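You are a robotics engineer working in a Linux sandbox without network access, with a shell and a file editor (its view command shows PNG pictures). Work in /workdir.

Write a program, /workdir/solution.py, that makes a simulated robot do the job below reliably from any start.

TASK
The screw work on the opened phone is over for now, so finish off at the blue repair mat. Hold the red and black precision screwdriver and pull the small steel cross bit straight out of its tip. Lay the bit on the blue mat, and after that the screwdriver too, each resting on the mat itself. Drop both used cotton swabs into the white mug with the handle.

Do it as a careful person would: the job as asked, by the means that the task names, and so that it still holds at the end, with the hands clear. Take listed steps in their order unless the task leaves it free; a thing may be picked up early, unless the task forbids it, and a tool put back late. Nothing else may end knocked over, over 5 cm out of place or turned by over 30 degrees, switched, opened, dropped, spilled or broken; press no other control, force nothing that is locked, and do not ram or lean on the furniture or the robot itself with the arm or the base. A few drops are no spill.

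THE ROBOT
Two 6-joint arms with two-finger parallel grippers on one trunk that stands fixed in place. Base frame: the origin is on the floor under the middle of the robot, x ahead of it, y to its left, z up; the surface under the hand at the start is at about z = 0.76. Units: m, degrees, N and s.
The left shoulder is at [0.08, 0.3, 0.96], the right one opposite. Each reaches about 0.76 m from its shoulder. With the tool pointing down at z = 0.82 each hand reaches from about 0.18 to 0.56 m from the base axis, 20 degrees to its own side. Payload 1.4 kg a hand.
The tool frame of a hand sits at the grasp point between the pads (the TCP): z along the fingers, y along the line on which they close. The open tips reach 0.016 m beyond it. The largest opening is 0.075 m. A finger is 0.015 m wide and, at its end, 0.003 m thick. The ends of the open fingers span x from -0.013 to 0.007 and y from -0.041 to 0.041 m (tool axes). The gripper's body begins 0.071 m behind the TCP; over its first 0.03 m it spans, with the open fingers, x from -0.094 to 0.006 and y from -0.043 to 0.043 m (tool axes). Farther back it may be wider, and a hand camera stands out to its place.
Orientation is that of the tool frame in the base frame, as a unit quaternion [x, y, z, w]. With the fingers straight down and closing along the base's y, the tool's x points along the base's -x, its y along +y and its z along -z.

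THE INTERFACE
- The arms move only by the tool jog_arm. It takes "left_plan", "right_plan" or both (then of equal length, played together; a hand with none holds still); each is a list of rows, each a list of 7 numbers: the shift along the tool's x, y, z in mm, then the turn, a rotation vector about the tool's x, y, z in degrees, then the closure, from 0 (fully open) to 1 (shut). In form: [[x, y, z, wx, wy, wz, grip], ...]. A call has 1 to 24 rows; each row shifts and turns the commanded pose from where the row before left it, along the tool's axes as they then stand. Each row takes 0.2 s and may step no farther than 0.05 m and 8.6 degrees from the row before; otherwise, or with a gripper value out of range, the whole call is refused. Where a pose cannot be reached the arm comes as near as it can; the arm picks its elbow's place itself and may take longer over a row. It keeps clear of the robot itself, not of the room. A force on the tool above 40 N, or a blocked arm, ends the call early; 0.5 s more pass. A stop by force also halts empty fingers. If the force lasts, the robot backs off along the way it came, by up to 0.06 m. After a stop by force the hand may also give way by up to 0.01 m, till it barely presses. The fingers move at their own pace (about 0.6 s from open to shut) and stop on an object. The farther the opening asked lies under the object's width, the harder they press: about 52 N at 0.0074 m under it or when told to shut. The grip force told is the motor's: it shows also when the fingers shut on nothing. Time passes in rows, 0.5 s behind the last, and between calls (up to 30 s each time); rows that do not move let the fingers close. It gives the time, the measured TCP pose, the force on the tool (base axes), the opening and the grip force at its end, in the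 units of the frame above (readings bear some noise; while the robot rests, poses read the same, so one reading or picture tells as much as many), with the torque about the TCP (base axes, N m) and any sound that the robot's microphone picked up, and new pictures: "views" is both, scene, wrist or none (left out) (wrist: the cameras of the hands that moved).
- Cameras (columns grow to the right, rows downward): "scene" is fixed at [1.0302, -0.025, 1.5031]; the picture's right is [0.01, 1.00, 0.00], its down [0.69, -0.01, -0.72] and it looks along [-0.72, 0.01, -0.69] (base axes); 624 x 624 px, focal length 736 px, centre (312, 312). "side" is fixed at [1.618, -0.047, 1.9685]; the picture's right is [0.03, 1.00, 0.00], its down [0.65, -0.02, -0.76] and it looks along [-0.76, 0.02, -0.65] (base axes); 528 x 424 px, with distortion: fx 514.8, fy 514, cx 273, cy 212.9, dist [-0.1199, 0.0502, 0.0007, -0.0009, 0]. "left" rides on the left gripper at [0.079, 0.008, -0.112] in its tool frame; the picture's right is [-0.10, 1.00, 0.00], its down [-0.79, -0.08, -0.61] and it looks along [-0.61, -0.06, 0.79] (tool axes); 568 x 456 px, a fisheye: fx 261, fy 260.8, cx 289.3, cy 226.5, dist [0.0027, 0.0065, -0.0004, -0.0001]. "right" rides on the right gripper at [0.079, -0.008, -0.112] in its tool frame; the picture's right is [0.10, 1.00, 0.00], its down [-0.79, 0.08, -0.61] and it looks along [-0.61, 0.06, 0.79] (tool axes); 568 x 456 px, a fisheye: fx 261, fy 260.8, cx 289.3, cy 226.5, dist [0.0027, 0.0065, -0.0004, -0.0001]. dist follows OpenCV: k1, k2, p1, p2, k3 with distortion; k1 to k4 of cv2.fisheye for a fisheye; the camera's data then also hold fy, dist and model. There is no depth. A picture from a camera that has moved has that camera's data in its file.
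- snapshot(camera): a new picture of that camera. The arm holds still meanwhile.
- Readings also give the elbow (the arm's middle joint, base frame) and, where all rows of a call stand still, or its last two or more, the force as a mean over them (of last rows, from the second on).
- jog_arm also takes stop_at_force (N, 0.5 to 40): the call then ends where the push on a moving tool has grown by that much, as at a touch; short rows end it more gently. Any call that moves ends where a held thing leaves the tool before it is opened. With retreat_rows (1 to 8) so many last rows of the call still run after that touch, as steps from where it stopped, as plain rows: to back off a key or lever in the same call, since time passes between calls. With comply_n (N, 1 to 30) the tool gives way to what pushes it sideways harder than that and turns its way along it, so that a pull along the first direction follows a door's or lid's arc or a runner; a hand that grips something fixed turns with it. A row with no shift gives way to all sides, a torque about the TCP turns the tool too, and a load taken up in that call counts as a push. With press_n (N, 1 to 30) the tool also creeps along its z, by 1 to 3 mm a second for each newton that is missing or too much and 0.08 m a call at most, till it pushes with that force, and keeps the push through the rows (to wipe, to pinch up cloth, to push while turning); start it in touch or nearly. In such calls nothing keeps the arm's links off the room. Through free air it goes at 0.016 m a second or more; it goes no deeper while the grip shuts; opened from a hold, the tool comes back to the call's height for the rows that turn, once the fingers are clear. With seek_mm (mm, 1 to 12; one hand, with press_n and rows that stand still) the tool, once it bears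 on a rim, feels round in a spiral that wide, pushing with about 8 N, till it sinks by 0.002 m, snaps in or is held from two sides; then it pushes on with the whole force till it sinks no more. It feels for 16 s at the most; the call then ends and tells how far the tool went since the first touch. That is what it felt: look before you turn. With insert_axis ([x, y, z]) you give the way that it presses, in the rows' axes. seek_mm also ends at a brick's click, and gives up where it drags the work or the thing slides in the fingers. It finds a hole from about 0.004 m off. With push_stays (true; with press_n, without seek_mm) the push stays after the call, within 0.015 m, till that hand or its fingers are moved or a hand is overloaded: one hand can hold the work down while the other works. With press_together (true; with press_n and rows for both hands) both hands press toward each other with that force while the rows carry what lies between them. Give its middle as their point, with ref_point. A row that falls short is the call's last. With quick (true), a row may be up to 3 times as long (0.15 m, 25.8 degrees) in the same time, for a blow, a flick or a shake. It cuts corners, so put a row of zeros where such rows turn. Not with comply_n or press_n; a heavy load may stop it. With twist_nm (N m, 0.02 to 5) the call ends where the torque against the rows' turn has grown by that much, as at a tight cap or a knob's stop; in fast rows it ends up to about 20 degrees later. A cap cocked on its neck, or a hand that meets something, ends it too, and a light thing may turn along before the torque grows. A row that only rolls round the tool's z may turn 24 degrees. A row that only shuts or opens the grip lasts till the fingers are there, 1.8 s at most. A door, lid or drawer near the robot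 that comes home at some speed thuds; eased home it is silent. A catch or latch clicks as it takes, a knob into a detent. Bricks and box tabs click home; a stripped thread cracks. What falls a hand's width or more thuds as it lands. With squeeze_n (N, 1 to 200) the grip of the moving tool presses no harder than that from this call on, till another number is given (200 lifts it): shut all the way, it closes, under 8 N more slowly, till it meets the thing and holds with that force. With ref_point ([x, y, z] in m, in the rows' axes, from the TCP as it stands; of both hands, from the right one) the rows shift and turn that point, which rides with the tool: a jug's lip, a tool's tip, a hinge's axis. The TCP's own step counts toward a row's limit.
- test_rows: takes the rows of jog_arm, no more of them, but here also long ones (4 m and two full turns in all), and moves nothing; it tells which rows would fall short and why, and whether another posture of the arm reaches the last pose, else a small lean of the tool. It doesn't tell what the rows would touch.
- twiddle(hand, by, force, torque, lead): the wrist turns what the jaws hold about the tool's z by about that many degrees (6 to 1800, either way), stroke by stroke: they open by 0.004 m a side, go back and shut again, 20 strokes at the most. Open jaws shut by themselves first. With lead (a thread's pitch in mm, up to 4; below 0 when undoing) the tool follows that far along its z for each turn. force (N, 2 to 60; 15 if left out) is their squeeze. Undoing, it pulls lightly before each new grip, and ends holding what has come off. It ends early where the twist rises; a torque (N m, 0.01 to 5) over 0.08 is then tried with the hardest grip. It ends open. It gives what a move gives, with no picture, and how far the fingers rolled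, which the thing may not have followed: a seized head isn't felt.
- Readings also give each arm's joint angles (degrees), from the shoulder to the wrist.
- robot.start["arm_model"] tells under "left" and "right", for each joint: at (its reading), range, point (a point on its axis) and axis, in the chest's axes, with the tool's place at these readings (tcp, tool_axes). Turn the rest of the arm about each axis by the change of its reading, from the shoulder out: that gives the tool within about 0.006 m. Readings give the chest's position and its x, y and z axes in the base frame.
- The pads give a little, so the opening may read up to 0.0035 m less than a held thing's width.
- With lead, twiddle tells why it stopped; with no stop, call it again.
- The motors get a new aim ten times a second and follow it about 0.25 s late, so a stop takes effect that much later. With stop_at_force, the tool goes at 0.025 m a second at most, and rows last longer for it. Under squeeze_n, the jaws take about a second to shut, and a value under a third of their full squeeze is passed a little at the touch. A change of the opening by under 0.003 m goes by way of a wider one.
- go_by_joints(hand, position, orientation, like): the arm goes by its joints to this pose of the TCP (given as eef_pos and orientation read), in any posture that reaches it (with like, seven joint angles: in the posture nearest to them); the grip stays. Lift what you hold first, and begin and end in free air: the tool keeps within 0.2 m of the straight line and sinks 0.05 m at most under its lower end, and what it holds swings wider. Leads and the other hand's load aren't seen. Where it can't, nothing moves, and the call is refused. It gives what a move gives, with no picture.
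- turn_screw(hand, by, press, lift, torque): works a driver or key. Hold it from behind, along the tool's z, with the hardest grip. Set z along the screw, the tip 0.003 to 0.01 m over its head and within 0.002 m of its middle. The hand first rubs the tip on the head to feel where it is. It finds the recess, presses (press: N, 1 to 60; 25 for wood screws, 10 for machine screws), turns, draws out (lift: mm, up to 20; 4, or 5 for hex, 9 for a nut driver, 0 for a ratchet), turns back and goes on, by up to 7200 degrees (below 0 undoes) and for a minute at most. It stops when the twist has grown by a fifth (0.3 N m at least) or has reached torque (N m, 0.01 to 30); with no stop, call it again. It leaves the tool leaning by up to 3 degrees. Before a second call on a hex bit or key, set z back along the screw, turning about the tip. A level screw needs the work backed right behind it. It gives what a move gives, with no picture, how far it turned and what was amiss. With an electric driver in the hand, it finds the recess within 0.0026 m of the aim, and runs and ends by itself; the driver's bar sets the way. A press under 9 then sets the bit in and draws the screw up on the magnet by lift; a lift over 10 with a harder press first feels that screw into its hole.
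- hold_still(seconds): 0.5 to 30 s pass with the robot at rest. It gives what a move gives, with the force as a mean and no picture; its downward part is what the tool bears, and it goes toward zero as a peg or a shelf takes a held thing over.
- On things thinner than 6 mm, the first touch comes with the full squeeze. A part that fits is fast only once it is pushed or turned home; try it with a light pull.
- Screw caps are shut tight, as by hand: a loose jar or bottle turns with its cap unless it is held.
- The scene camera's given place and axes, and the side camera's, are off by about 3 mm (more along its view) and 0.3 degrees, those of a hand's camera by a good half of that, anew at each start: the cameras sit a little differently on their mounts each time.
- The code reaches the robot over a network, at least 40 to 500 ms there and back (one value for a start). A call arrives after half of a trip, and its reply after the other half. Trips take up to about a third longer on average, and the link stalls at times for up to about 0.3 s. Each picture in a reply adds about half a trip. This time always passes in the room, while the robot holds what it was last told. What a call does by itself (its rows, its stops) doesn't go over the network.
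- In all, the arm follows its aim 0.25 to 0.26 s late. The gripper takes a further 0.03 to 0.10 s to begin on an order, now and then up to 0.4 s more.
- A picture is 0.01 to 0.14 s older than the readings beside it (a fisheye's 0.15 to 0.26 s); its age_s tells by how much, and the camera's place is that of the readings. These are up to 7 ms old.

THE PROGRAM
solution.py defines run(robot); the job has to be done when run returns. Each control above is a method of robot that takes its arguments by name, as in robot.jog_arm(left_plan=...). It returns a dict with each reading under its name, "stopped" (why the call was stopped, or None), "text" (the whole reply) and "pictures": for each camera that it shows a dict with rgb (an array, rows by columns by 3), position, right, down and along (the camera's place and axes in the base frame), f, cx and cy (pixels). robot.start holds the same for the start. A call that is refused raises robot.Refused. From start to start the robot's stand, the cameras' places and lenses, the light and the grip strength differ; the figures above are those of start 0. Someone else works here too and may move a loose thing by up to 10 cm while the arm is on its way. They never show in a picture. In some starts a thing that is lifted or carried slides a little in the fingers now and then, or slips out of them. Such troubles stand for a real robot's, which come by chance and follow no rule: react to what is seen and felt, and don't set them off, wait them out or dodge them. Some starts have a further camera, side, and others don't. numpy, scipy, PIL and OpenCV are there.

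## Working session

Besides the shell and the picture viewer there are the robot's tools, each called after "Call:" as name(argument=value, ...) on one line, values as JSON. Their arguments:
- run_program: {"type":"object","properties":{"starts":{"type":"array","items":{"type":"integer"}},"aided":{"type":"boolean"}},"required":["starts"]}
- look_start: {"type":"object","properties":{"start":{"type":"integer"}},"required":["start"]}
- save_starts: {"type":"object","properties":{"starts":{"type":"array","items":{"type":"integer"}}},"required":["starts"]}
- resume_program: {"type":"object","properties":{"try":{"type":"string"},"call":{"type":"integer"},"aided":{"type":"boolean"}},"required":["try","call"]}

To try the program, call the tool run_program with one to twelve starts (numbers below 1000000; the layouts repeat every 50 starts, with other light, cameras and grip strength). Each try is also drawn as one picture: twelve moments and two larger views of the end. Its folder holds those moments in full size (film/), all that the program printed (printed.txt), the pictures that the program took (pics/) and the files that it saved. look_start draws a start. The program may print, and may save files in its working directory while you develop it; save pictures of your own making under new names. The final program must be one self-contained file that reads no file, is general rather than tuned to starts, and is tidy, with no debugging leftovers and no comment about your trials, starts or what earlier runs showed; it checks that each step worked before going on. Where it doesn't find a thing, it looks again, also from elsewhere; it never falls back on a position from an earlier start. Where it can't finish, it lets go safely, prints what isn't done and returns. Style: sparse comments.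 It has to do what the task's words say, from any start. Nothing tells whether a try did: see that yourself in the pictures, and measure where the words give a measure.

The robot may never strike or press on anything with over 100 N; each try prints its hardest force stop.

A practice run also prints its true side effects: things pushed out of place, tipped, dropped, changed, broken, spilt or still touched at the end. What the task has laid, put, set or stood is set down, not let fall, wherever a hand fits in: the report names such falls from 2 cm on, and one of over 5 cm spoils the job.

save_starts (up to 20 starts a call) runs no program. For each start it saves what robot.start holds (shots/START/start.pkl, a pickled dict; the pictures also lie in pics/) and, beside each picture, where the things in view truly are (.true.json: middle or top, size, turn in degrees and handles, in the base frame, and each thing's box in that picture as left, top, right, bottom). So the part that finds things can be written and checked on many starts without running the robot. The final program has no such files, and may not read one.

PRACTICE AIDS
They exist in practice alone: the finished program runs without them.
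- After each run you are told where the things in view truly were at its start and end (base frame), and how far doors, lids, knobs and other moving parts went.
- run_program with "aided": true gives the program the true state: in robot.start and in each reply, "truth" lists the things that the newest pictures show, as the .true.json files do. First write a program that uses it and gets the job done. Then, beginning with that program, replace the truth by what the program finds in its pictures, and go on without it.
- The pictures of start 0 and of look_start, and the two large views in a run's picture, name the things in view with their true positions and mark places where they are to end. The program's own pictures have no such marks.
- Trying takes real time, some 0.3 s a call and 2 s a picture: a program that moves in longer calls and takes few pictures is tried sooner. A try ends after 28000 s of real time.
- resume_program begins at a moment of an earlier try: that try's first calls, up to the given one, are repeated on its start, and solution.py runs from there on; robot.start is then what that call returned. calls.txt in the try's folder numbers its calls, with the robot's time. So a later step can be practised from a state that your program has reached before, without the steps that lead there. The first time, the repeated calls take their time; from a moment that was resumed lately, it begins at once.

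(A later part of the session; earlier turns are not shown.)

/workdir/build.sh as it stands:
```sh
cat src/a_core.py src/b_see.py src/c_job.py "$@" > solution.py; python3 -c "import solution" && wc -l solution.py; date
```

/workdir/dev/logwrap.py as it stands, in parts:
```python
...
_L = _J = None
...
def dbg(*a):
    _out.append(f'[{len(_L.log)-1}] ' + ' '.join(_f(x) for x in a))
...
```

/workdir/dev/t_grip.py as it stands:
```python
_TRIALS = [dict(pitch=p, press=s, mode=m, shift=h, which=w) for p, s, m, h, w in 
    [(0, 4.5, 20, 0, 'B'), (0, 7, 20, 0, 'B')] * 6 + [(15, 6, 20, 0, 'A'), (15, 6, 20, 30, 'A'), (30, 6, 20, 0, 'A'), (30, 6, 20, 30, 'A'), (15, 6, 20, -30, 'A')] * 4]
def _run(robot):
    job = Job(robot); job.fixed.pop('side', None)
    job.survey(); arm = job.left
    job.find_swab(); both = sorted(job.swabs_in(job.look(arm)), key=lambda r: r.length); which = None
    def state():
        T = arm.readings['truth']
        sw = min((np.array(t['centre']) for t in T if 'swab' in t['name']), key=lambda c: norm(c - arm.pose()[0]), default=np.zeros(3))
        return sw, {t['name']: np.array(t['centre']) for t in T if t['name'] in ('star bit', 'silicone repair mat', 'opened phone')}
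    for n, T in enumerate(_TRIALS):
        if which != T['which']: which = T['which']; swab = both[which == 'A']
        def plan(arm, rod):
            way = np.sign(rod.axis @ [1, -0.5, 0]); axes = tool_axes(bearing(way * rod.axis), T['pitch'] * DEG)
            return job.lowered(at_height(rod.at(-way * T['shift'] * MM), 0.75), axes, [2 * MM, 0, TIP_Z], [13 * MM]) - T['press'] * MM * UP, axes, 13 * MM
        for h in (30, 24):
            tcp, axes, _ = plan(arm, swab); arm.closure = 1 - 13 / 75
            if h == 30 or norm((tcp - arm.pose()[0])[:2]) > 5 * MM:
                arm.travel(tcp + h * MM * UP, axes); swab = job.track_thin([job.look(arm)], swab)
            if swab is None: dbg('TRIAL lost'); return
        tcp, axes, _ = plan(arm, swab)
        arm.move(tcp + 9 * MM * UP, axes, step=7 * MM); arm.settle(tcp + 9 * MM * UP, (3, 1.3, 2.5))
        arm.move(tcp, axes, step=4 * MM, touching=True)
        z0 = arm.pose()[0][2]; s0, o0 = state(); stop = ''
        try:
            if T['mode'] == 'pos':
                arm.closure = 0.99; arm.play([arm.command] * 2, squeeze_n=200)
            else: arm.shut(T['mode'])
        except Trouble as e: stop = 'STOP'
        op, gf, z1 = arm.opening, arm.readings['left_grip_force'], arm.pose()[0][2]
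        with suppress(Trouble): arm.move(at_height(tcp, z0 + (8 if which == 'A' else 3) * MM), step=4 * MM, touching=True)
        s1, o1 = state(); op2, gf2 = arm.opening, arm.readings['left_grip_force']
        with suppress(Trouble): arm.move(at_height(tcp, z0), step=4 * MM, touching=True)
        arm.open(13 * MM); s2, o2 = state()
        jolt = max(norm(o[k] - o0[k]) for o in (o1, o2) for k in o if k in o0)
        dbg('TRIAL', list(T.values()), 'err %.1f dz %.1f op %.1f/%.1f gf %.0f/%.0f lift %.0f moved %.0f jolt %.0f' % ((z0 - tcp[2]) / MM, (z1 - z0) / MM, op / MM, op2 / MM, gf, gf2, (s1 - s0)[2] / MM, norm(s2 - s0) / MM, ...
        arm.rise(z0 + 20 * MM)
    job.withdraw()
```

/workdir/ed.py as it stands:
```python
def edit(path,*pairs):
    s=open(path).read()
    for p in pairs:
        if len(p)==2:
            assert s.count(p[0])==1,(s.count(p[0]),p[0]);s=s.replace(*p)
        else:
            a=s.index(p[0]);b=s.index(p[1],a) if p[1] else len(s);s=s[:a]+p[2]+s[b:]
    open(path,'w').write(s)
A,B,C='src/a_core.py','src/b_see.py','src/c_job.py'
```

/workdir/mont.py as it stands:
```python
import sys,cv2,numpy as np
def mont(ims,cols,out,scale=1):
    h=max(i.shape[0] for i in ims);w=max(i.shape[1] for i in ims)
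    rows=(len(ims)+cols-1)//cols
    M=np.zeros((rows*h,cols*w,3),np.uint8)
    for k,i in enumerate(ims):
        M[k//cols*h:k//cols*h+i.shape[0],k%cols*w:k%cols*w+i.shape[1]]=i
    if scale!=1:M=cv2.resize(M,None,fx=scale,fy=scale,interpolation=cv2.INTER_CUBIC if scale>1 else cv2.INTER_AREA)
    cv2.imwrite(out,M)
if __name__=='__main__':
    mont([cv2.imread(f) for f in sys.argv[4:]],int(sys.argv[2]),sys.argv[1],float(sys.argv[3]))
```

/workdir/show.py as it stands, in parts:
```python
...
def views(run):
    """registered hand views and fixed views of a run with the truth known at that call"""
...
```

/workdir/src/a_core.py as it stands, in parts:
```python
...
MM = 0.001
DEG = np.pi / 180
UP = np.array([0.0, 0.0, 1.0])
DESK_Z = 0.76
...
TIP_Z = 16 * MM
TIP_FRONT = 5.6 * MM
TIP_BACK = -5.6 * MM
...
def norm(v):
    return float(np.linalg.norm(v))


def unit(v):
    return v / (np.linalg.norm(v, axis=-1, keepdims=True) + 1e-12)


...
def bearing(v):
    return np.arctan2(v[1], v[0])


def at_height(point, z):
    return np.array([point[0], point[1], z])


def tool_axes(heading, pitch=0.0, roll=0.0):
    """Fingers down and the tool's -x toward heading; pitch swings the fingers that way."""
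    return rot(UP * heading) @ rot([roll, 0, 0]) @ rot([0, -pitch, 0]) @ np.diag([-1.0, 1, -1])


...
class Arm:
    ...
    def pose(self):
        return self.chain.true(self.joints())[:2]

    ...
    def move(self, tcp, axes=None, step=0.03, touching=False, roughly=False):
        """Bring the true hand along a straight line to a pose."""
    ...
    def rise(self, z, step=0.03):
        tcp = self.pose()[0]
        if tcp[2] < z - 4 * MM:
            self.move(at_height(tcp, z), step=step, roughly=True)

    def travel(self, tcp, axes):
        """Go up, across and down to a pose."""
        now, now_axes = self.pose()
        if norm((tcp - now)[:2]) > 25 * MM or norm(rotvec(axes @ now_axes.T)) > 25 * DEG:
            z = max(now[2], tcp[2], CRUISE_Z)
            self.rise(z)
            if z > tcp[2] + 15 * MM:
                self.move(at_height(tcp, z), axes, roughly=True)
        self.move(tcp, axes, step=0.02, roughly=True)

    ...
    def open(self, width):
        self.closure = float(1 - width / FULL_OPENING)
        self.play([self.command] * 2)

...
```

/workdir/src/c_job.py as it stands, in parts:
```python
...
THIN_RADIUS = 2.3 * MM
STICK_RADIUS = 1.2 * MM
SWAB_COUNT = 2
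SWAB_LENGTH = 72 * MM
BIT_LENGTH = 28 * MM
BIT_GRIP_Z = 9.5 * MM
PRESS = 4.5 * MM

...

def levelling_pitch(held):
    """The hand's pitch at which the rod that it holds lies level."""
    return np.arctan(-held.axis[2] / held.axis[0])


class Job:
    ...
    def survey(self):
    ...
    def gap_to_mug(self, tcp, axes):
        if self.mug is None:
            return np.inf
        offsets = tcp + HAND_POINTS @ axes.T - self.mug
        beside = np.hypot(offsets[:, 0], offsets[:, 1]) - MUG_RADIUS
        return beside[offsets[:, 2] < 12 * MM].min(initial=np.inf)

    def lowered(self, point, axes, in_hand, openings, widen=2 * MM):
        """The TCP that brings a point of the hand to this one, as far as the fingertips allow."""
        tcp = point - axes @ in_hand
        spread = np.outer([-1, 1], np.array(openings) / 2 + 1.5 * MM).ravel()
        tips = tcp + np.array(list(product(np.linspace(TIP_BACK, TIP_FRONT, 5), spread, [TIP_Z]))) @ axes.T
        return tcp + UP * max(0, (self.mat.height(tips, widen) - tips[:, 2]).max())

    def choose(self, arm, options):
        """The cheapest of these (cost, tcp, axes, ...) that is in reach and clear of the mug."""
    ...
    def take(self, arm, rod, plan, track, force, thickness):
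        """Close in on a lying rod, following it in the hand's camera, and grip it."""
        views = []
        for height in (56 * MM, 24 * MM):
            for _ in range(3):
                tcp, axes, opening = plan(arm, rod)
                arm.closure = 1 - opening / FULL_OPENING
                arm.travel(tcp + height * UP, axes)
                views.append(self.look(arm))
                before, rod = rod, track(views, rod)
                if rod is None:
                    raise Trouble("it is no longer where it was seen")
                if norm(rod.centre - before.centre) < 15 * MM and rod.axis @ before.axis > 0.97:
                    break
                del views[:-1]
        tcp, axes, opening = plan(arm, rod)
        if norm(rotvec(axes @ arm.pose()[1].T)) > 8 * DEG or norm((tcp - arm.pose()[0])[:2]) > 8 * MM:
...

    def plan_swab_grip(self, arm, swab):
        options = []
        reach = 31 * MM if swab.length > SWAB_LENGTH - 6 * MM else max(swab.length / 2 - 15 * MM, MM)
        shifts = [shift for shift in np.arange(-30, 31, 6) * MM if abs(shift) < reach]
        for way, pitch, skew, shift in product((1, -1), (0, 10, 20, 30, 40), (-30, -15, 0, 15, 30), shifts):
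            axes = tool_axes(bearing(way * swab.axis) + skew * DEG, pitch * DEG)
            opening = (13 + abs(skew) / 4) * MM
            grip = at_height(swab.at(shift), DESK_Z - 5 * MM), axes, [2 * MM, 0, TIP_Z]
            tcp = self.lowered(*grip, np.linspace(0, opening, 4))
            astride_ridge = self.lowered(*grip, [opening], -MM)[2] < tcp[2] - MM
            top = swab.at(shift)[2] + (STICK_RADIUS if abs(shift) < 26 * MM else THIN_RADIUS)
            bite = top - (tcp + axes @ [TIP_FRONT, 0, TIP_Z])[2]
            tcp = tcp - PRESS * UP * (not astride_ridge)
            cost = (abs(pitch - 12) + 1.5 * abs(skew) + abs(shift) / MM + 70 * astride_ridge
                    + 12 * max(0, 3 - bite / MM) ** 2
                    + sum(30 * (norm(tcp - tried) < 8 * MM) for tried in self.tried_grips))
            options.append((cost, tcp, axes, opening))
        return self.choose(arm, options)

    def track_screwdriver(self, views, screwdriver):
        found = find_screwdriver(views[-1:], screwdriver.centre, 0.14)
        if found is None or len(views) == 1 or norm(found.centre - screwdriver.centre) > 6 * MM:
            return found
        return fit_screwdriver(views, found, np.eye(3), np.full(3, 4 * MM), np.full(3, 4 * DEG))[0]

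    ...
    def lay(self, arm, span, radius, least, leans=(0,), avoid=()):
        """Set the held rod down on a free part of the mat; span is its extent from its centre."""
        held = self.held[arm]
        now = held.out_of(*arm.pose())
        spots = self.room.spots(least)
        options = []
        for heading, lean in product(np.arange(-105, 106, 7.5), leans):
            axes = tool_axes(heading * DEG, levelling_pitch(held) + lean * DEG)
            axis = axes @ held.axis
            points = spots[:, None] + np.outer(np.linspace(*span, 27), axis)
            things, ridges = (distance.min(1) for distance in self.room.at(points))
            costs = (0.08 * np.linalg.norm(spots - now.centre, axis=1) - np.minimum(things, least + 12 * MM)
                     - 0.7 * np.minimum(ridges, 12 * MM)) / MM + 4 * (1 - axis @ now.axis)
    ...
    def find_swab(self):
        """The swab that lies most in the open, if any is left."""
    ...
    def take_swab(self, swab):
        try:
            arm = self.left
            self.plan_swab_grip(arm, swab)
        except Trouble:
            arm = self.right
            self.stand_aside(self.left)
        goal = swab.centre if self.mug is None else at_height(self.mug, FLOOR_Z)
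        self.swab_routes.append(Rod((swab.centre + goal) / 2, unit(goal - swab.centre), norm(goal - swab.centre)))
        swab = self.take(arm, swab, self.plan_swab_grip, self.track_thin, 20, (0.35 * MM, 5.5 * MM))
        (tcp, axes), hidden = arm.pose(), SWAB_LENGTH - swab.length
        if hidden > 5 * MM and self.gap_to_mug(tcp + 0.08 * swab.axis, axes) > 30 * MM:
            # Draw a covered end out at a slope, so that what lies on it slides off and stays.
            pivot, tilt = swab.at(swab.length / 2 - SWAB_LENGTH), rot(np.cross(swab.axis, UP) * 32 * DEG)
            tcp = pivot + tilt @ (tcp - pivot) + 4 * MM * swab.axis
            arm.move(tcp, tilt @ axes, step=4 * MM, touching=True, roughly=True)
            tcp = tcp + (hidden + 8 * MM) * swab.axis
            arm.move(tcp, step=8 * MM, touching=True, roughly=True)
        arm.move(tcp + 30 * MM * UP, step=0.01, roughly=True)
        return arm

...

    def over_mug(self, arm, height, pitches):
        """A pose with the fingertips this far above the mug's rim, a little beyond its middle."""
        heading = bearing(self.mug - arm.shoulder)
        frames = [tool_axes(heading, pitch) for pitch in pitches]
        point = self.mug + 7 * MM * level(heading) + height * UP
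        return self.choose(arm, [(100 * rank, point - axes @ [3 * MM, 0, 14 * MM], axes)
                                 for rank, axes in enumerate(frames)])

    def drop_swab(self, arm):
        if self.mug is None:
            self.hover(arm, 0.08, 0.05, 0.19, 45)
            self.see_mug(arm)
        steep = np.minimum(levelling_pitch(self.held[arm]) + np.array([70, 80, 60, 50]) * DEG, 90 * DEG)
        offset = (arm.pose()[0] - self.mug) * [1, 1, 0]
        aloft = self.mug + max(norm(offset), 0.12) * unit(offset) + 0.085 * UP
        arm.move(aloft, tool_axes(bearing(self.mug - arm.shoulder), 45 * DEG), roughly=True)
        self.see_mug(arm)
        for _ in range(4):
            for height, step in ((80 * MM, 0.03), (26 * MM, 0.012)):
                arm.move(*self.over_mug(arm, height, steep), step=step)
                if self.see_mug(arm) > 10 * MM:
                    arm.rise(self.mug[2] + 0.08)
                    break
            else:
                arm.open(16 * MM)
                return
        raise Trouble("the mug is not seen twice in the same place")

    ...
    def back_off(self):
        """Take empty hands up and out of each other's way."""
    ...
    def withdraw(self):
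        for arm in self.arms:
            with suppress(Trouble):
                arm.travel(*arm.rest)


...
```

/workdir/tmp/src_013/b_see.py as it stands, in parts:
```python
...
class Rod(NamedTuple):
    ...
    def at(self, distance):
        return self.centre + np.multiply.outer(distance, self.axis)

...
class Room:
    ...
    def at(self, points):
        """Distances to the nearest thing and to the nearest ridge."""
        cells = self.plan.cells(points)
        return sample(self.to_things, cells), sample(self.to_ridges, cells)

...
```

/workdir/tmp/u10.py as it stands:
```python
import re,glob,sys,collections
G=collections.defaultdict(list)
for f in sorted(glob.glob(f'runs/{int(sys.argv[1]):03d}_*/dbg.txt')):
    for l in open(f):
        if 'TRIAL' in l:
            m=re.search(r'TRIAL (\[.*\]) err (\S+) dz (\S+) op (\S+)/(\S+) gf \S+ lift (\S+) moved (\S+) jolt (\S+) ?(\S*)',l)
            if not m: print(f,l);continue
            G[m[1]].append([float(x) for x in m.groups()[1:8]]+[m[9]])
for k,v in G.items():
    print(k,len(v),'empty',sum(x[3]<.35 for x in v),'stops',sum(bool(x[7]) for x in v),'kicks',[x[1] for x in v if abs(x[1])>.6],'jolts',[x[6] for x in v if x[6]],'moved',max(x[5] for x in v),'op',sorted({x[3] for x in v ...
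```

View /workdir/tmp/a.png

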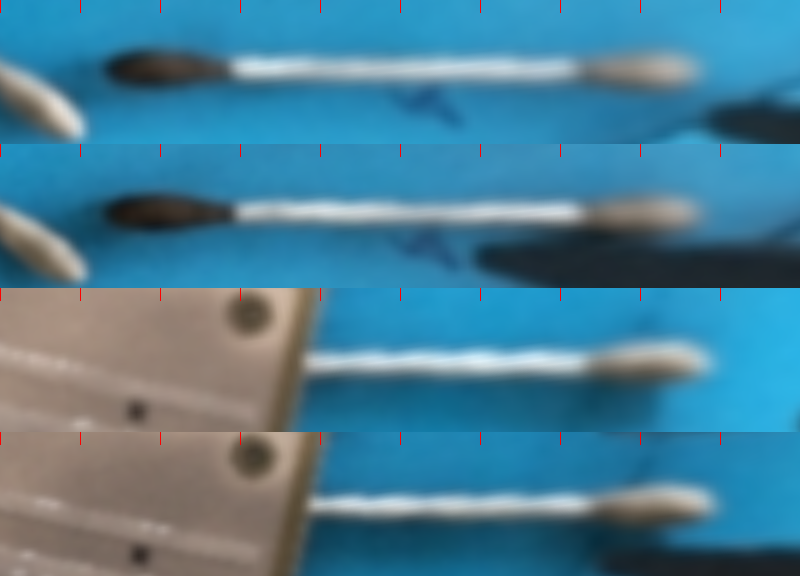

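```bash
cd /workdir && cat > tmp/e24.py <<'EOF'
import sys;sys.path[:0]=['.']
from ed import *
edit(C,
("PRESS = 4.5 * MM","PRESS = 5.5 * MM"),
("SWAB_LENGTH = 72 * MM\n","SWAB_LENGTH = 75 * MM\nHEAD_INSET = 8 * MM\n"),
("    def plan_swab_grip(","    def track_screwdriver(",'''    def plan_swab_grip(self, arm, swab):
        """Upright fingers on a cotton head are best: the thin stick can be pinched out from them."""
        end = swab.length / 2
        heads = [end - HEAD_INSET] + [HEAD_INSET - end] * int(swab.length > SWAB_LENGTH - 8 * MM)
        stick = [shift for shift in np.arange(-16, 17, 8) * MM if abs(shift) < max(end - 15 * MM, MM)]
        options = []
        for way, pitch, skew, shift in product((1, -1), (0, 5, 12, 20, 30, 40), range(-30, 31, 15), heads + stick):
            axes = tool_axes(bearing(way * swab.axis) + skew * DEG, pitch * DEG)
            opening = (14 + abs(skew) / 4) * MM
            grip = at_height(swab.at(shift), DESK_Z - 5 * MM), axes, [min(pitch / 5, 3) * MM, 0, TIP_Z]
            tcp = self.lowered(*grip, np.linspace(0, opening, 4))
            astride_ridge = self.lowered(*grip, [opening], -MM)[2] < tcp[2] - MM
            top = swab.at(shift)[2] + (THIN_RADIUS if shift in heads else STICK_RADIUS)
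            bite = top - (tcp + axes @ [TIP_FRONT, 0, TIP_Z])[2]
            room = self.room.at(fingertips(tcp, axes, [opening + 5 * MM]))[0].min()
            tcp = tcp - PRESS * UP * (not astride_ridge)
            cost = (pitch + abs(skew) + 50 * (shift in stick) + 70 * astride_ridge
                    + 12 * max(0, 3 - bite / MM) ** 2 + 8 * max(0, 5 - room / MM)
                    + sum(30 * (norm(tcp - tried) < 8 * MM) for tried in self.tried_grips))
            options.append((cost, tcp, axes, opening))
        return self.choose(arm, options)

'''),
("""        spread = np.outer([-1, 1], np.array(openings) / 2 + 1.5 * MM).ravel()
        tips = tcp + np.array(list(product(np.linspace(TIP_BACK, TIP_FRONT, 5), spread, [TIP_Z]))) @ axes.T
""","""        tips = fingertips(tcp, axes, openings)
"""),
("def levelling_pitch(held):",'''def fingertips(tcp, axes, openings):
    """Points along the ends of both fingers at each of these openings."""
    spread = np.outer([-1, 1], np.array(openings) / 2 + 1.5 * MM).ravel()
    return tcp + np.array(list(product(np.linspace(TIP_BACK, TIP_FRONT, 5), spread, [TIP_Z]))) @ axes.T


def levelling_pitch(held):'''),
("""        if hidden > 5 * MM and self.gap_to_mug(""","""        held = self.held[arm]
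        self.held[arm] = Rod(held.at(-hidden / 2), held.axis, SWAB_LENGTH)
        if hidden > 8 * MM and self.gap_to_mug("""),
("(hidden + 8 * MM) * swab.axis","(hidden + 5 * MM) * swab.axis"),
("    def over_mug(","    def drop_swab(",'''    def over_mug(self, arm, height, pitches):
        """A pose with the held swab over the mug's middle and the fingertips this far above its rim."""
        options = []
        for rank, pitch in enumerate(pitches):
            axes = tool_axes(bearing(self.mug - arm.shoulder), pitch)
            offset = at_height(axes @ self.held[arm].centre, TIP_Z * axes[2, 2])
            options.append((100 * rank, self.mug + height * UP - offset, axes))
        return self.choose(arm, options)

'''),
("np.array([70, 80, 60, 50]) * DEG","np.array([78, 70, 60, 50]) * DEG"),
("* unit(offset) + 0.085 * UP","* unit(offset) + OVER_RIM * UP"),
("((80 * MM, 0.03), (26 * MM, 0.012))","((OVER_RIM, 0.03), (26 * MM, 0.012))"),
("BIT_LENGTH = 28 * MM\n","OVER_RIM = 95 * MM\nBIT_LENGTH = 28 * MM\n"),
)
s=open(C).read().replace("self.mug[2] + 0.08)","self.mug[2] + OVER_RIM)");open(C,'w').write(s)
edit('dev/t_grip.py',("    [(0, 4.5, 20, 0, 'B')","def _run","    [(0, 0, 20, 0, 'B')] * 20 + [(0, 0, 20, 0, 'A')] * 14]\n"),
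("        for h in (30, 24):","        plan = job.plan_swab_grip\n        for h in (30, 24):"),
("arm.closure = 1 - 13 / 75","arm.closure = 1 - 14 / 75"),("arm.open(13 * MM)","arm.open(14 * MM)"),
("    job.survey(); arm = job.left\n","    job.survey(); arm = job.left; job.room.to_things += 1\n"))
EOF
python3 tmp/e24.py; sh build.sh dev/logwrap.py dev/t_grip.py
```

```text
1489 solution.py
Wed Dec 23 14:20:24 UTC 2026
```

Call:
run_program(starts=[41,44,47,48], aided=true)

```text
start 41: the program ran to its end; ended at 54 s after 34 calls; force stops 0; side effects: none; picture: runs/020_start41/film.png
truly, at the start (base frame, m): precision screwdriver middle [0.277, -0.166, 0.772], turned 10.0 degrees; silicone repair mat middle [0.418, 0.078, 0.763], turned -90.0 degrees; used cotton swab middle [0.459, 0.087, 0.765], turned -69.0 degrees; mug middle [0.658, 0.054, 0.808], turned -90.0 degrees; used cotton swab middle [0.42, 0.149, 0.765], turned 147.0 degrees; pry pick middle [0.36, 0.398, 0.855], turned -80.0 degrees; wrapper scrap middle [0.439, -0.35, 0.791], turned -131.0 degrees; cracker middle [0.421, -0.365, 0.789], turned -133.0 degrees; cracker middle [0.42, -0.362, 0.784], turned -129.0 degrees; foam pad case lid middle [0.378, 0.395, 0.851], turned to -0.0 degrees (shut 0.0, open 170.0); cracker middle [0.42, -0.36, 0.78], turned -131.0 degrees; cracker middle [0.419, -0.357, 0.775], turned -134.0 degrees; plastic spacer frame middle [0.395, 0.388, 0.857], turned -100.0 degrees; black foam pad middle [0.378, 0.395, 0.837], turned -109.0 degrees; foam pad case middle [0.378, 0.395, 0.84], turned -109.0 degrees; cracker middle [0.419, -0.355, 0.771], turned -131.0 degrees
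truly, at the end (base frame, m): precision screwdriver middle [0.277, -0.166, 0.772], turned 10.0 degrees; silicone repair mat middle [0.418, 0.078, 0.763], turned -90.0 degrees; used cotton swab middle [0.461, 0.084, 0.765], turned -66.0 degrees; mug middle [0.658, 0.054, 0.808], turned -90.0 degrees; used cotton swab middle [0.417, 0.144, 0.765], turned 142.0 degrees; battery bracket middle [0.388, 0.072, 0.77], turned -90.0 degrees; job slip middle [0.523, 0.185, 0.764], its own corners [[0.503, 0.215, 0.763], [0.502, 0.155, 0.763], [0.542, 0.155, 0.763], [0.543, 0.215, 0.763]], 100% lying open; sensor ribbon middle [0.359, 0.101, 0.776]; flex bracket middle [0.386, 0.038, 0.77], turned -90.0 degrees; opened phone middle [0.357, 0.048, 0.767], turned -90.0 degrees; back cover middle [0.337, 0.16, 0.769], turned 68.0 degrees; star bit middle [0.378, 0.23, 0.765], turned 117.0 degrees; board flex cable middle [0.343, 0.049, 0.77], turned -90.0 degrees; phone battery middle [0.345, 0.047, 0.768], turned -90.0 degrees; screen flex cable middle [0.343, 0.028, 0.77], turned -90.0 degrees; bottom left screw middle [0.288, 0.078, 0.768], turned -90.0 degrees
truly, parts that move: foam pad case lid turns from 0 (shut) to 170 (open) degrees: -0 at the start, -0 to -0 on the way, -0 at the end; pry pick case lid turns from 0 (shut) to 170 (open) degrees: -0 at the start, -0 to -0 on the way, -0 at the end; tweezer leaf turns from 3 (shut) to 0 (open) degrees: 3.2 at the start, 3.2 to 3.2 on the way, 3.2 at the end

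start 44: the program ran to its end; ended at 87 s after 56 calls; force stops 0; side effects: none; picture: runs/020_start44/film.png
truly, at the start (base frame, m): precision screwdriver middle [0.277, -0.166, 0.772], turned 10.0 degrees; silicone repair mat middle [0.418, 0.078, 0.763], turned -90.0 degrees; used cotton swab middle [0.459, 0.087, 0.765], turned -69.0 degrees; mug middle [0.658, 0.054, 0.808], turned -90.0 degrees; used cotton swab middle [0.42, 0.149, 0.765], turned 147.0 degrees; pry pick middle [0.36, 0.398, 0.855], turned -80.0 degrees; wrapper scrap middle [0.439, -0.35, 0.791], turned -131.0 degrees; cracker middle [0.421, -0.365, 0.789], turned -133.0 degrees; cracker middle [0.42, -0.362, 0.784], turned -129.0 degrees; cracker middle [0.42, -0.36, 0.78], turned -131.0 degrees; foam pad case lid middle [0.378, 0.395, 0.851], turned to -0.0 degrees (shut 0.0, open 170.0); cracker middle [0.419, -0.357, 0.775], turned -134.0 degrees; plastic spacer frame middle [0.395, 0.388, 0.857], turned -100.0 degrees; cracker middle [0.419, -0.355, 0.771], turned -131.0 degrees; black foam pad middle [0.378, 0.395, 0.837], turned -109.0 degrees; foam pad case middle [0.378, 0.395, 0.84], turned -109.0 degrees
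truly, at the end (base frame, m): precision screwdriver middle [0.277, -0.166, 0.772], turned 10.0 degrees; silicone repair mat middle [0.418, 0.078, 0.763], turned -90.0 degrees; used cotton swab middle [0.466, 0.097, 0.767], turned -47.0 degrees; mug middle [0.658, 0.054, 0.808], turned -90.0 degrees; used cotton swab middle [0.413, 0.15, 0.765], turned 143.0 degrees; battery bracket middle [0.388, 0.072, 0.77], turned -90.0 degrees; sensor ribbon middle [0.36, 0.104, 0.775]; flex bracket middle [0.386, 0.038, 0.77], turned -90.0 degrees; job slip middle [0.523, 0.185, 0.764], its own corners [[0.503, 0.215, 0.763], [0.502, 0.155, 0.763], [0.542, 0.155, 0.763], [0.543, 0.215, 0.763]], 100% lying open; opened phone middle [0.357, 0.048, 0.767], turned -90.0 degrees; board flex cable middle [0.343, 0.049, 0.77], turned -90.0 degrees; phone battery middle [0.345, 0.047, 0.768], turned -90.0 degrees; back cover middle [0.335, 0.163, 0.769], turned 71.0 degrees; screen flex cable middle [0.343, 0.028, 0.77], turned -90.0 degrees; star bit middle [0.378, 0.23, 0.765], turned 117.0 degrees; speaker module middle [0.294, 0.048, 0.767], turned -90.0 degrees
truly, parts that move: foam pad case lid turns from 0 (shut) to 170 (open) degrees: -0 at the start, -0 to -0 on the way, -0 at the end; pry pick case lid turns from 0 (shut) to 170 (open) degrees: -0 at the start, -0 to -0 on the way, -0 at the end; tweezer leaf turns from 3 (shut) to 0 (open) degrees: 3.2 at the start, 3.2 to 3.2 on the way, 3.2 at the end

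start 47: the program ran to its end; ended at 419 s after 218 calls; force stops 0; side effects: none; picture: runs/020_start47/film.png
truly, at the start (base frame, m): precision screwdriver middle [0.277, -0.166, 0.772], turned 10.0 degrees; silicone repair mat middle [0.418, 0.078, 0.763], turned -90.0 degrees; used cotton swab middle [0.459, 0.087, 0.765], turned -69.0 degrees; mug middle [0.658, 0.054, 0.808], turned -90.0 degrees; used cotton swab middle [0.42, 0.149, 0.765], turned 147.0 degrees; pry pick middle [0.36, 0.398, 0.855], turned -80.0 degrees; wrapper scrap middle [0.439, -0.35, 0.791], turned -131.0 degrees; cracker middle [0.421, -0.365, 0.789], turned -133.0 degrees; cracker middle [0.42, -0.362, 0.784], turned -129.0 degrees; cracker middle [0.42, -0.36, 0.78], turned -131.0 degrees; cracker middle [0.419, -0.357, 0.775], turned -134.0 degrees; foam pad case lid middle [0.378, 0.395, 0.851], turned to -0.0 degrees (shut 0.0, open 170.0); cracker middle [0.419, -0.355, 0.771], turned -131.0 degrees; plastic spacer frame middle [0.395, 0.388, 0.857], turned -100.0 degrees; black foam pad middle [0.378, 0.395, 0.837], turned -109.0 degrees; foam pad case middle [0.378, 0.395, 0.84], turned -109.0 degrees
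truly, at the end (base frame, m): precision screwdriver middle [0.277, -0.166, 0.772], turned 10.0 degrees; silicone repair mat middle [0.418, 0.078, 0.763], turned -90.0 degrees; used cotton swab middle [0.456, 0.04, 0.765], turned -110.0 degrees; mug middle [0.658, 0.054, 0.808], turned -90.0 degrees; used cotton swab middle [0.41, 0.139, 0.765], turned 140.0 degrees; battery bracket middle [0.388, 0.072, 0.77], turned -90.0 degrees; sensor ribbon middle [0.358, 0.101, 0.775]; flex bracket middle [0.386, 0.038, 0.77], turned -90.0 degrees; opened phone middle [0.357, 0.048, 0.767], turned -90.0 degrees; job slip middle [0.523, 0.185, 0.764], its own corners [[0.503, 0.215, 0.763], [0.502, 0.155, 0.763], [0.542, 0.155, 0.763], [0.543, 0.215, 0.763]], 100% lying open; board flex cable middle [0.343, 0.049, 0.77], turned -90.0 degrees; phone battery middle [0.345, 0.047, 0.768], turned -90.0 degrees; back cover middle [0.334, 0.16, 0.769], turned 69.0 degrees; star bit middle [0.378, 0.23, 0.765], turned 117.0 degrees; screen flex cable middle [0.343, 0.028, 0.77], turned -90.0 degrees; speaker module middle [0.294, 0.048, 0.767], turned -90.0 degrees
truly, parts that move: foam pad case lid turns from 0 (shut) to 170 (open) degrees: -0 at the start, -0 to -0 on the way, -0 at the end; pry pick case lid turns from 0 (shut) to 170 (open) degrees: -0 at the start, -0 to -0 on the way, -0 at the end; tweezer leaf turns from 3 (shut) to 0 (open) degrees: 3.2 at the start, 3.2 to 3.2 on the way, 3.2 at the end

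start 48: the program ran to its end; ended at 374 s after 233 calls; force stops 0; side effects: none; picture: runs/020_start48/film.png
truly, at the start (base frame, m): precision screwdriver middle [0.277, -0.166, 0.772], turned 10.0 degrees; silicone repair mat middle [0.418, 0.078, 0.763], turned -90.0 degrees; used cotton swab middle [0.459, 0.087, 0.765], turned -69.0 degrees; mug middle [0.658, 0.054, 0.808], turned -90.0 degrees; used cotton swab middle [0.42, 0.149, 0.765], turned 147.0 degrees; pry pick middle [0.36, 0.398, 0.855], turned -80.0 degrees; wrapper scrap middle [0.439, -0.35, 0.791], turned -131.0 degrees; cracker middle [0.421, -0.365, 0.789], turned -133.0 degrees; cracker middle [0.42, -0.362, 0.784], turned -129.0 degrees; cracker middle [0.42, -0.36, 0.78], turned -131.0 degrees; foam pad case lid middle [0.378, 0.395, 0.851], turned to -0.0 degrees (shut 0.0, open 170.0); cracker middle [0.419, -0.357, 0.775], turned -134.0 degrees; plastic spacer frame middle [0.395, 0.388, 0.857], turned -100.0 degrees; cracker middle [0.419, -0.355, 0.771], turned -131.0 degrees; black foam pad middle [0.378, 0.395, 0.837], turned -109.0 degrees; foam pad case middle [0.378, 0.395, 0.84], turned -109.0 degrees
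truly, at the end (base frame, m): precision screwdriver middle [0.277, -0.166, 0.772], turned 10.0 degrees; silicone repair mat middle [0.418, 0.078, 0.763], turned -90.0 degrees; used cotton swab middle [0.466, 0.099, 0.767], turned -38.0 degrees; mug middle [0.658, 0.054, 0.808], turned -90.0 degrees; used cotton swab middle [0.403, 0.146, 0.765], turned 142.0 degrees; battery bracket middle [0.388, 0.072, 0.77], turned -90.0 degrees; sensor ribbon middle [0.357, 0.105, 0.773]; flex bracket middle [0.386, 0.038, 0.77], turned -90.0 degrees; opened phone middle [0.357, 0.048, 0.767], turned -90.0 degrees; job slip middle [0.523, 0.185, 0.764], its own corners [[0.503, 0.215, 0.763], [0.502, 0.155, 0.763], [0.542, 0.155, 0.763], [0.543, 0.215, 0.763]], 100% lying open; board flex cable middle [0.343, 0.049, 0.77], turned -90.0 degrees; phone battery middle [0.345, 0.047, 0.768], turned -90.0 degrees; back cover middle [0.327, 0.163, 0.769], turned 74.0 degrees; screen flex cable middle [0.343, 0.028, 0.77], turned -90.0 degrees; star bit middle [0.378, 0.23, 0.765], turned 117.0 degrees; speaker module middle [0.294, 0.048, 0.767], turned -90.0 degrees
truly, parts that move: foam pad case lid turns from 0 (shut) to 170 (open) degrees: -0 at the start, -0 to -0 on the way, -0 at the end; pry pick case lid turns from 0 (shut) to 170 (open) degrees: -0 at the start, -0 to -0 on the way, -0 at the end; multimeter box lid turns from 0 (shut) to 150 (open) degrees: -0 at the start, -0 to -0 on the way, -0 at the end; tweezer leaf turns from 3 (shut) to 0 (open) degrees: 3.2 at the start, 3.2 to 3.2 on the way, 3.2 at the end
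```

```bash
cd /workdir && python3 tmp/u10.py 20; grep -h TRIAL runs/020_*/dbg.txt | grep -v "op 3" | cut -c1-130; grep -c NOTE runs/020_*/dbg.txt
```

```text
runs/020_start41/dbg.txt [34] TRIAL lost

runs/020_start44/dbg.txt [56] TRIAL lost

runs/020_start47/dbg.txt [218] TRIAL lost

runs/020_start48/dbg.txt [233] TRIAL lost

[0, 0, 20, 0, 'B'] 44 empty 12 stops 0 kicks [0.7, -1.4] jolts [1.0, 1.0, 1.0, 1.0] moved 82.0 op [0.0, 0.6, 3.4, 3.5, 3.6, 3.7, 3.8] err [12.0, 8.5, 8.8, 8.7, 9.0, 8.4, 8.6, 7.3, 10.4, 7.0, 6.6, 6.6, 6.4, 6.1, 6.4]
[31] TRIAL [0, 0, 20, 0, 'B'] err 12.0 dz 0.0 op 0.0/0.0 gf 30/31 lift 0 moved 6 jolt 1 
[34] TRIAL lost
[31] TRIAL [0, 0, 20, 0, 'B'] err 11.5 dz 0.1 op 0.0/0.0 gf 14/14 lift 0 moved 3 jolt 0 
[56] TRIAL lost
[31] TRIAL [0, 0, 20, 0, 'B'] err 11.8 dz 0.5 op 0.0/0.0 gf 21/21 lift 0 moved 1 jolt 0 
[46] TRIAL [0, 0, 20, 0, 'B'] err 12.3 dz 0.7 op 0.0/0.0 gf 28/28 lift 0 moved 2 jolt 0 
[159] TRIAL [0, 0, 20, 0, 'B'] err 8.4 dz -0.0 op 0.0/0.0 gf 15/16 lift 0 moved 1 jolt 0 
[168] TRIAL [0, 0, 20, 0, 'B'] err 8.6 dz -0.1 op 0.0/0.0 gf 24/24 lift 0 moved 0 jolt 0 
[177] TRIAL [0, 0, 20, 0, 'B'] err 8.2 dz -0.3 op 0.0/0.0 gf 30/30 lift 0 moved 0 jolt 0 
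[186] TRIAL [0, 0, 20, 0, 'B'] err 7.6 dz -0.2 op 0.0/0.0 gf 15/14 lift 0 moved 0 jolt 0 
[195] TRIAL [0, 0, 20, 0, 'B'] err 7.3 dz -0.1 op 0.0/0.0 gf 13/13 lift 0 moved 0 jolt 0 
[204] TRIAL [0, 0, 20, 0, 'B'] err 7.0 dz -0.0 op 0.0/0.0 gf 30/30 lift 0 moved 1 jolt 0 
[213] TRIAL [0, 0, 20, 0, 'B'] err 6.6 dz -0.2 op 0.0/0.0 gf 13/12 lift 0 moved 0 jolt 0 
[218] TRIAL lost
[25] TRIAL [0, 0, 20, 0, 'B'] err 10.4 dz 0.1 op 0.0/0.0 gf 0/0 lift 0 moved 0 jolt 1 
[47] TRIAL [0, 0, 20, 0, 'B'] err 10.0 dz 0.3 op 0.6/0.6 gf 0/0 lift 0 moved 1 jolt 0 
[233] TRIAL lost
runs/020_start41/dbg.txt:0
runs/020_start44/dbg.txt:0
runs/020_start47/dbg.txt:0
runs/020_start48/dbg.txt:0
```

```bash
cd /workdir && grep -E "TRACK|TRIAL" runs/020_start47/dbg.txt | sed -E 's/TRIAL \[[^]]*\]//' | cut -c1-100 | sed -n '1,8p;24,50p'; grep -E "^\[15[0-9]\] move" runs/020_start47/dbg.txt | cut -c1-120; grep -E "TRACK|TRIAL|move" runs/020_start48/dbg.txt | tail -12 | cut -c1-120; python3 show.py 20:47 19,153,198,218 2 1.5 150,40,420,270
```

```text
[19] TRACK_THIN Rod((13.5 62.7 5.0) h-33 s0 L52)
[31]  err 11.8 dz 0.5 op 0.0/0.0 gf 21/21 lift 0 moved 1 jolt 0 
[34] TRACK_THIN Rod((14.4 63.1 5.0) h-33 s0 L53)
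[46]  err 12.3 dz 0.7 op 0.0/0.0 gf 28/28 lift 0 moved 2 jolt 0 
[49] TRACK_THIN Rod((13.5 60.8 5.0) h-35 s0 L53)
[57]  err 8.8 dz -0.3 op 3.5/3.5 gf 22/22 lift 3 moved 4 jolt 0 
[60] TRACK_THIN Rod((10.4 60.7 5.0) h-35 s0 L53)
[66]  err 8.4 dz -0.1 op 3.5/3.5 gf 23/22 lift 2 moved 1 jolt 0 
[139]  err 8.4 dz 0.3 op 3.5/3.5 gf 22/22 lift 4 moved 2 jolt 0 
[142] TRACK_THIN Rod((4.9 52.9 5.0) h-39 s0 L53)
[148]  err 8.6 dz -0.3 op 3.5/3.5 gf 22/22 lift 3 moved 3 jolt 0 
[151] TRACK_THIN Rod((9.8 46.3 5.0) h-39 s0 L61)
[153] TRACK_THIN Rod((9.8 46.3 5.0) h-39 s0 L61)
[159]  err 8.4 dz -0.0 op 0.0/0.0 gf 15/16 lift 0 moved 1 jolt 0 
[162] TRACK_THIN Rod((9.8 46.3 5.0) h-40 s0 L61)
[168]  err 8.6 dz -0.1 op 0.0/0.0 gf 24/24 lift 0 moved 0 jolt 0 
[171] TRACK_THIN Rod((9.8 46.2 5.0) h-40 s0 L61)
[177]  err 8.2 dz -0.3 op 0.0/0.0 gf 30/30 lift 0 moved 0 jolt 0 
[180] TRACK_THIN Rod((9.8 46.3 5.0) h-40 s0 L61)
[186]  err 7.6 dz -0.2 op 0.0/0.0 gf 15/14 lift 0 moved 0 jolt 0 
[189] TRACK_THIN Rod((9.8 46.2 5.0) h-40 s0 L61)
[195]  err 7.3 dz -0.1 op 0.0/0.0 gf 13/13 lift 0 moved 0 jolt 0 
[198] TRACK_THIN Rod((9.8 46.2 5.0) h-40 s0 L61)
[204]  err 7.0 dz -0.0 op 0.0/0.0 gf 30/30 lift 0 moved 1 jolt 0 
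[207] TRACK_THIN Rod((9.6 46.0 5.0) h-40 s0 L61)
[213]  err 6.6 dz -0.2 op 0.0/0.0 gf 13/12 lift 0 moved 0 jolt 0 
[218] TRACK_THIN None
[218] TRIAL lost
[150] move left (19.3 41.3 43.2) err (-0.7 0.7 0.4) F4 q [ 28  52  71  58  91 -14] t 291.1
[152] move left (27.3 32.1 37.2) err (-0.9 0.5 -3.0) F7 q [ 28  55  67  59  92 -13] t 293.8
[154] move left (27.2 32.0 22.2) err (-0.2 1.0 1.8) F11 q [ 28  56  68  57  91 -13] t 296.7
[155] move left (27.2 32.0 13.2) err (-0.1 -0.5 8.4) F4 q [ 28  56  68  56  91 -13] t 299.1
[157] move left (27.2 32.0 24.6) err (-0.3 0.1 0.7) F8 q [ 28  55  68  56  91 -13] t 302.9
[158] move left (27.2 32.0 21.6) err (-1.1 0.9 0.6) F5 q [ 28  56  68  56  91 -13] t 304.9
[222] TRACK_THIN Rod((30.8 33.5 5.0) h-38 s0 L75)
[223] move left (7.6 51.7 22.2) err (-0.6 -0.0 -0.2) F3 q [ 27  49  81  50  90 -15] t 357.1
[224] move left (7.6 51.7 13.2) err (0.4 -1.1 6.5) F2 q [ 27  49  81  49  90 -15] t 359.3
[226] move left (7.6 51.7 22.7) err (-1.1 0.5 -0.4) F6 q [ 27  48  82  49  90 -15] t 362.9
[227] move left (7.6 51.7 19.7) err (-0.0 -0.6 0.8) F3 q [ 27  48  82  48  90 -15] t 364.5
[228] TRIAL [0, 0, 20, 0, 'B'] err 6.5 dz -0.4 op 3.7/3.7 gf 19/19 lift 1 moved 0 jolt 0 
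[229] move left (8.0 51.1 39.7) err (-0.6 -0.2 0.9) F4 q [ 27  47  80  52  90 -15] t 367.4
[230] move left (7.4 50.9 70.0) err (-1.4 1.1 -1.2) F3 q [ 27  44  78  57  90 -15] t 369.2
[231] move left (30.7 35.3 70.0) err (-1.1 -1.0 -2.0) F1 q [ 30  49  69  61  89 -43] t 371.9
[232] move left (30.7 35.3 43.2) err (-0.8 -0.8 1.1) F10 q [ 30  51  72  57  89 -43] t 373.8
[233] TRACK_THIN None
[233] TRIAL lost
```

View /workdir/tmp/a.png

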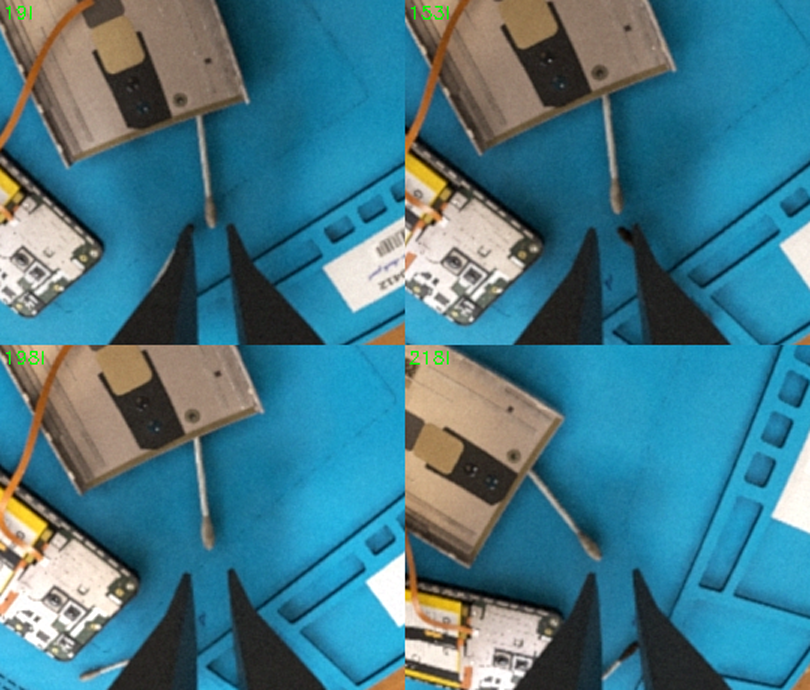

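```bash
cd /workdir && cat > tmp/e25.py <<'EOF'
import sys;sys.path[:0]=['.']
from ed import *
edit(A,("if norm((tcp - now)[:2]) > 25 * MM or","if norm((tcp - now)[:2]) > 45 * MM or"))
edit(C,
("""                arm.travel(tcp + height * UP, axes)
                views.append""","""                ahead = -unit(axes[:, 0] * [1, 1, 0])
                arm.travel(tcp + height * UP + max(0, (rod.centre - tcp) @ ahead + 5 * MM) * ahead, axes)
                views.append"""),
("""            grip = at_height(swab.at(shift), DESK_Z - 5 * MM), axes, [min(pitch / 5, 3) * MM, 0, TIP_Z]
""","""            on_pad = np.clip(pitch / 3 - 2 * way * np.sign(shift), -2, 3) * MM
            grip = at_height(swab.at(shift), DESK_Z - 5 * MM), axes, [on_pad, 0, TIP_Z]
"""))
open('dev/t_grip.py','w').write('''

def _run(robot):
    job = Job(robot); job.fixed.pop('side', None)
    job.survey(); arm = job.left
    def state():
        T = arm.readings['truth']
        sw = min((np.array(t['centre']) for t in T if 'swab' in t['name']), key=lambda c: norm(c - swab.centre), default=np.zeros(3))
        return sw, {t['name']: np.array(t['centre']) for t in T if t['name'] in ('star bit', 'silicone repair mat', 'opened phone')}
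    for which in 'AB':
        swab = job.find_swab()
        for n in range(14):
            s0, o0 = state(); stop = ''; job.tried_grips = []
            try: swab = job.take(arm, swab, job.plan_swab_grip, job.track_thin, 20, (-1, 1))
            except Trouble as e:
                dbg('TRIAL', str(e)); job.back_off(); swab = job.find_swab(); continue
            op, gf, tcp = arm.opening, arm.readings['left_grip_force'], arm.pose()[0]
            dz = _L.log[-1][2]['left_eef_pos'][2] - _L.log[-2][2]['left_eef_pos'][2]
            with suppress(Trouble): arm.move(tcp + (8 if which == 'A' else 3) * MM * UP, step=4 * MM, touching=True)
            s1, o1 = state(); op2, gf2 = arm.opening, arm.readings['left_grip_force']
            with suppress(Trouble): arm.move(at_height(job.tried_grips[0], tcp[2]), step=4 * MM, touching=True)
            arm.open(14 * MM); s2, o2 = state()
            jolt = max(norm(o[k] - o0[k]) for o in (o1, o2) for k in o if k in o0)
            dbg('TRIAL', [which], 'err %.1f dz %.1f op %.1f/%.1f gf %.0f/%.0f lift %.0f moved %.0f jolt %.0f' % ((tcp - job.tried_grips[0])[2] / MM, dz / MM, op / MM, op2 / MM, gf, gf2, (s1 - s0)[2] / MM, norm(s2 - s0) / MM, jolt / MM), stop)
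            arm.rise(tcp[2] + 20 * MM)
        job.tried_grips = []
        job.drop_swab(job.take_swab(job.find_swab())); arm.rise(0.95)
    job.withdraw()
''')
EOF
python3 tmp/e25.py; sh build.sh dev/logwrap.py dev/t_grip.py
```

```text
1479 solution.py
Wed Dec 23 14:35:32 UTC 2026
```

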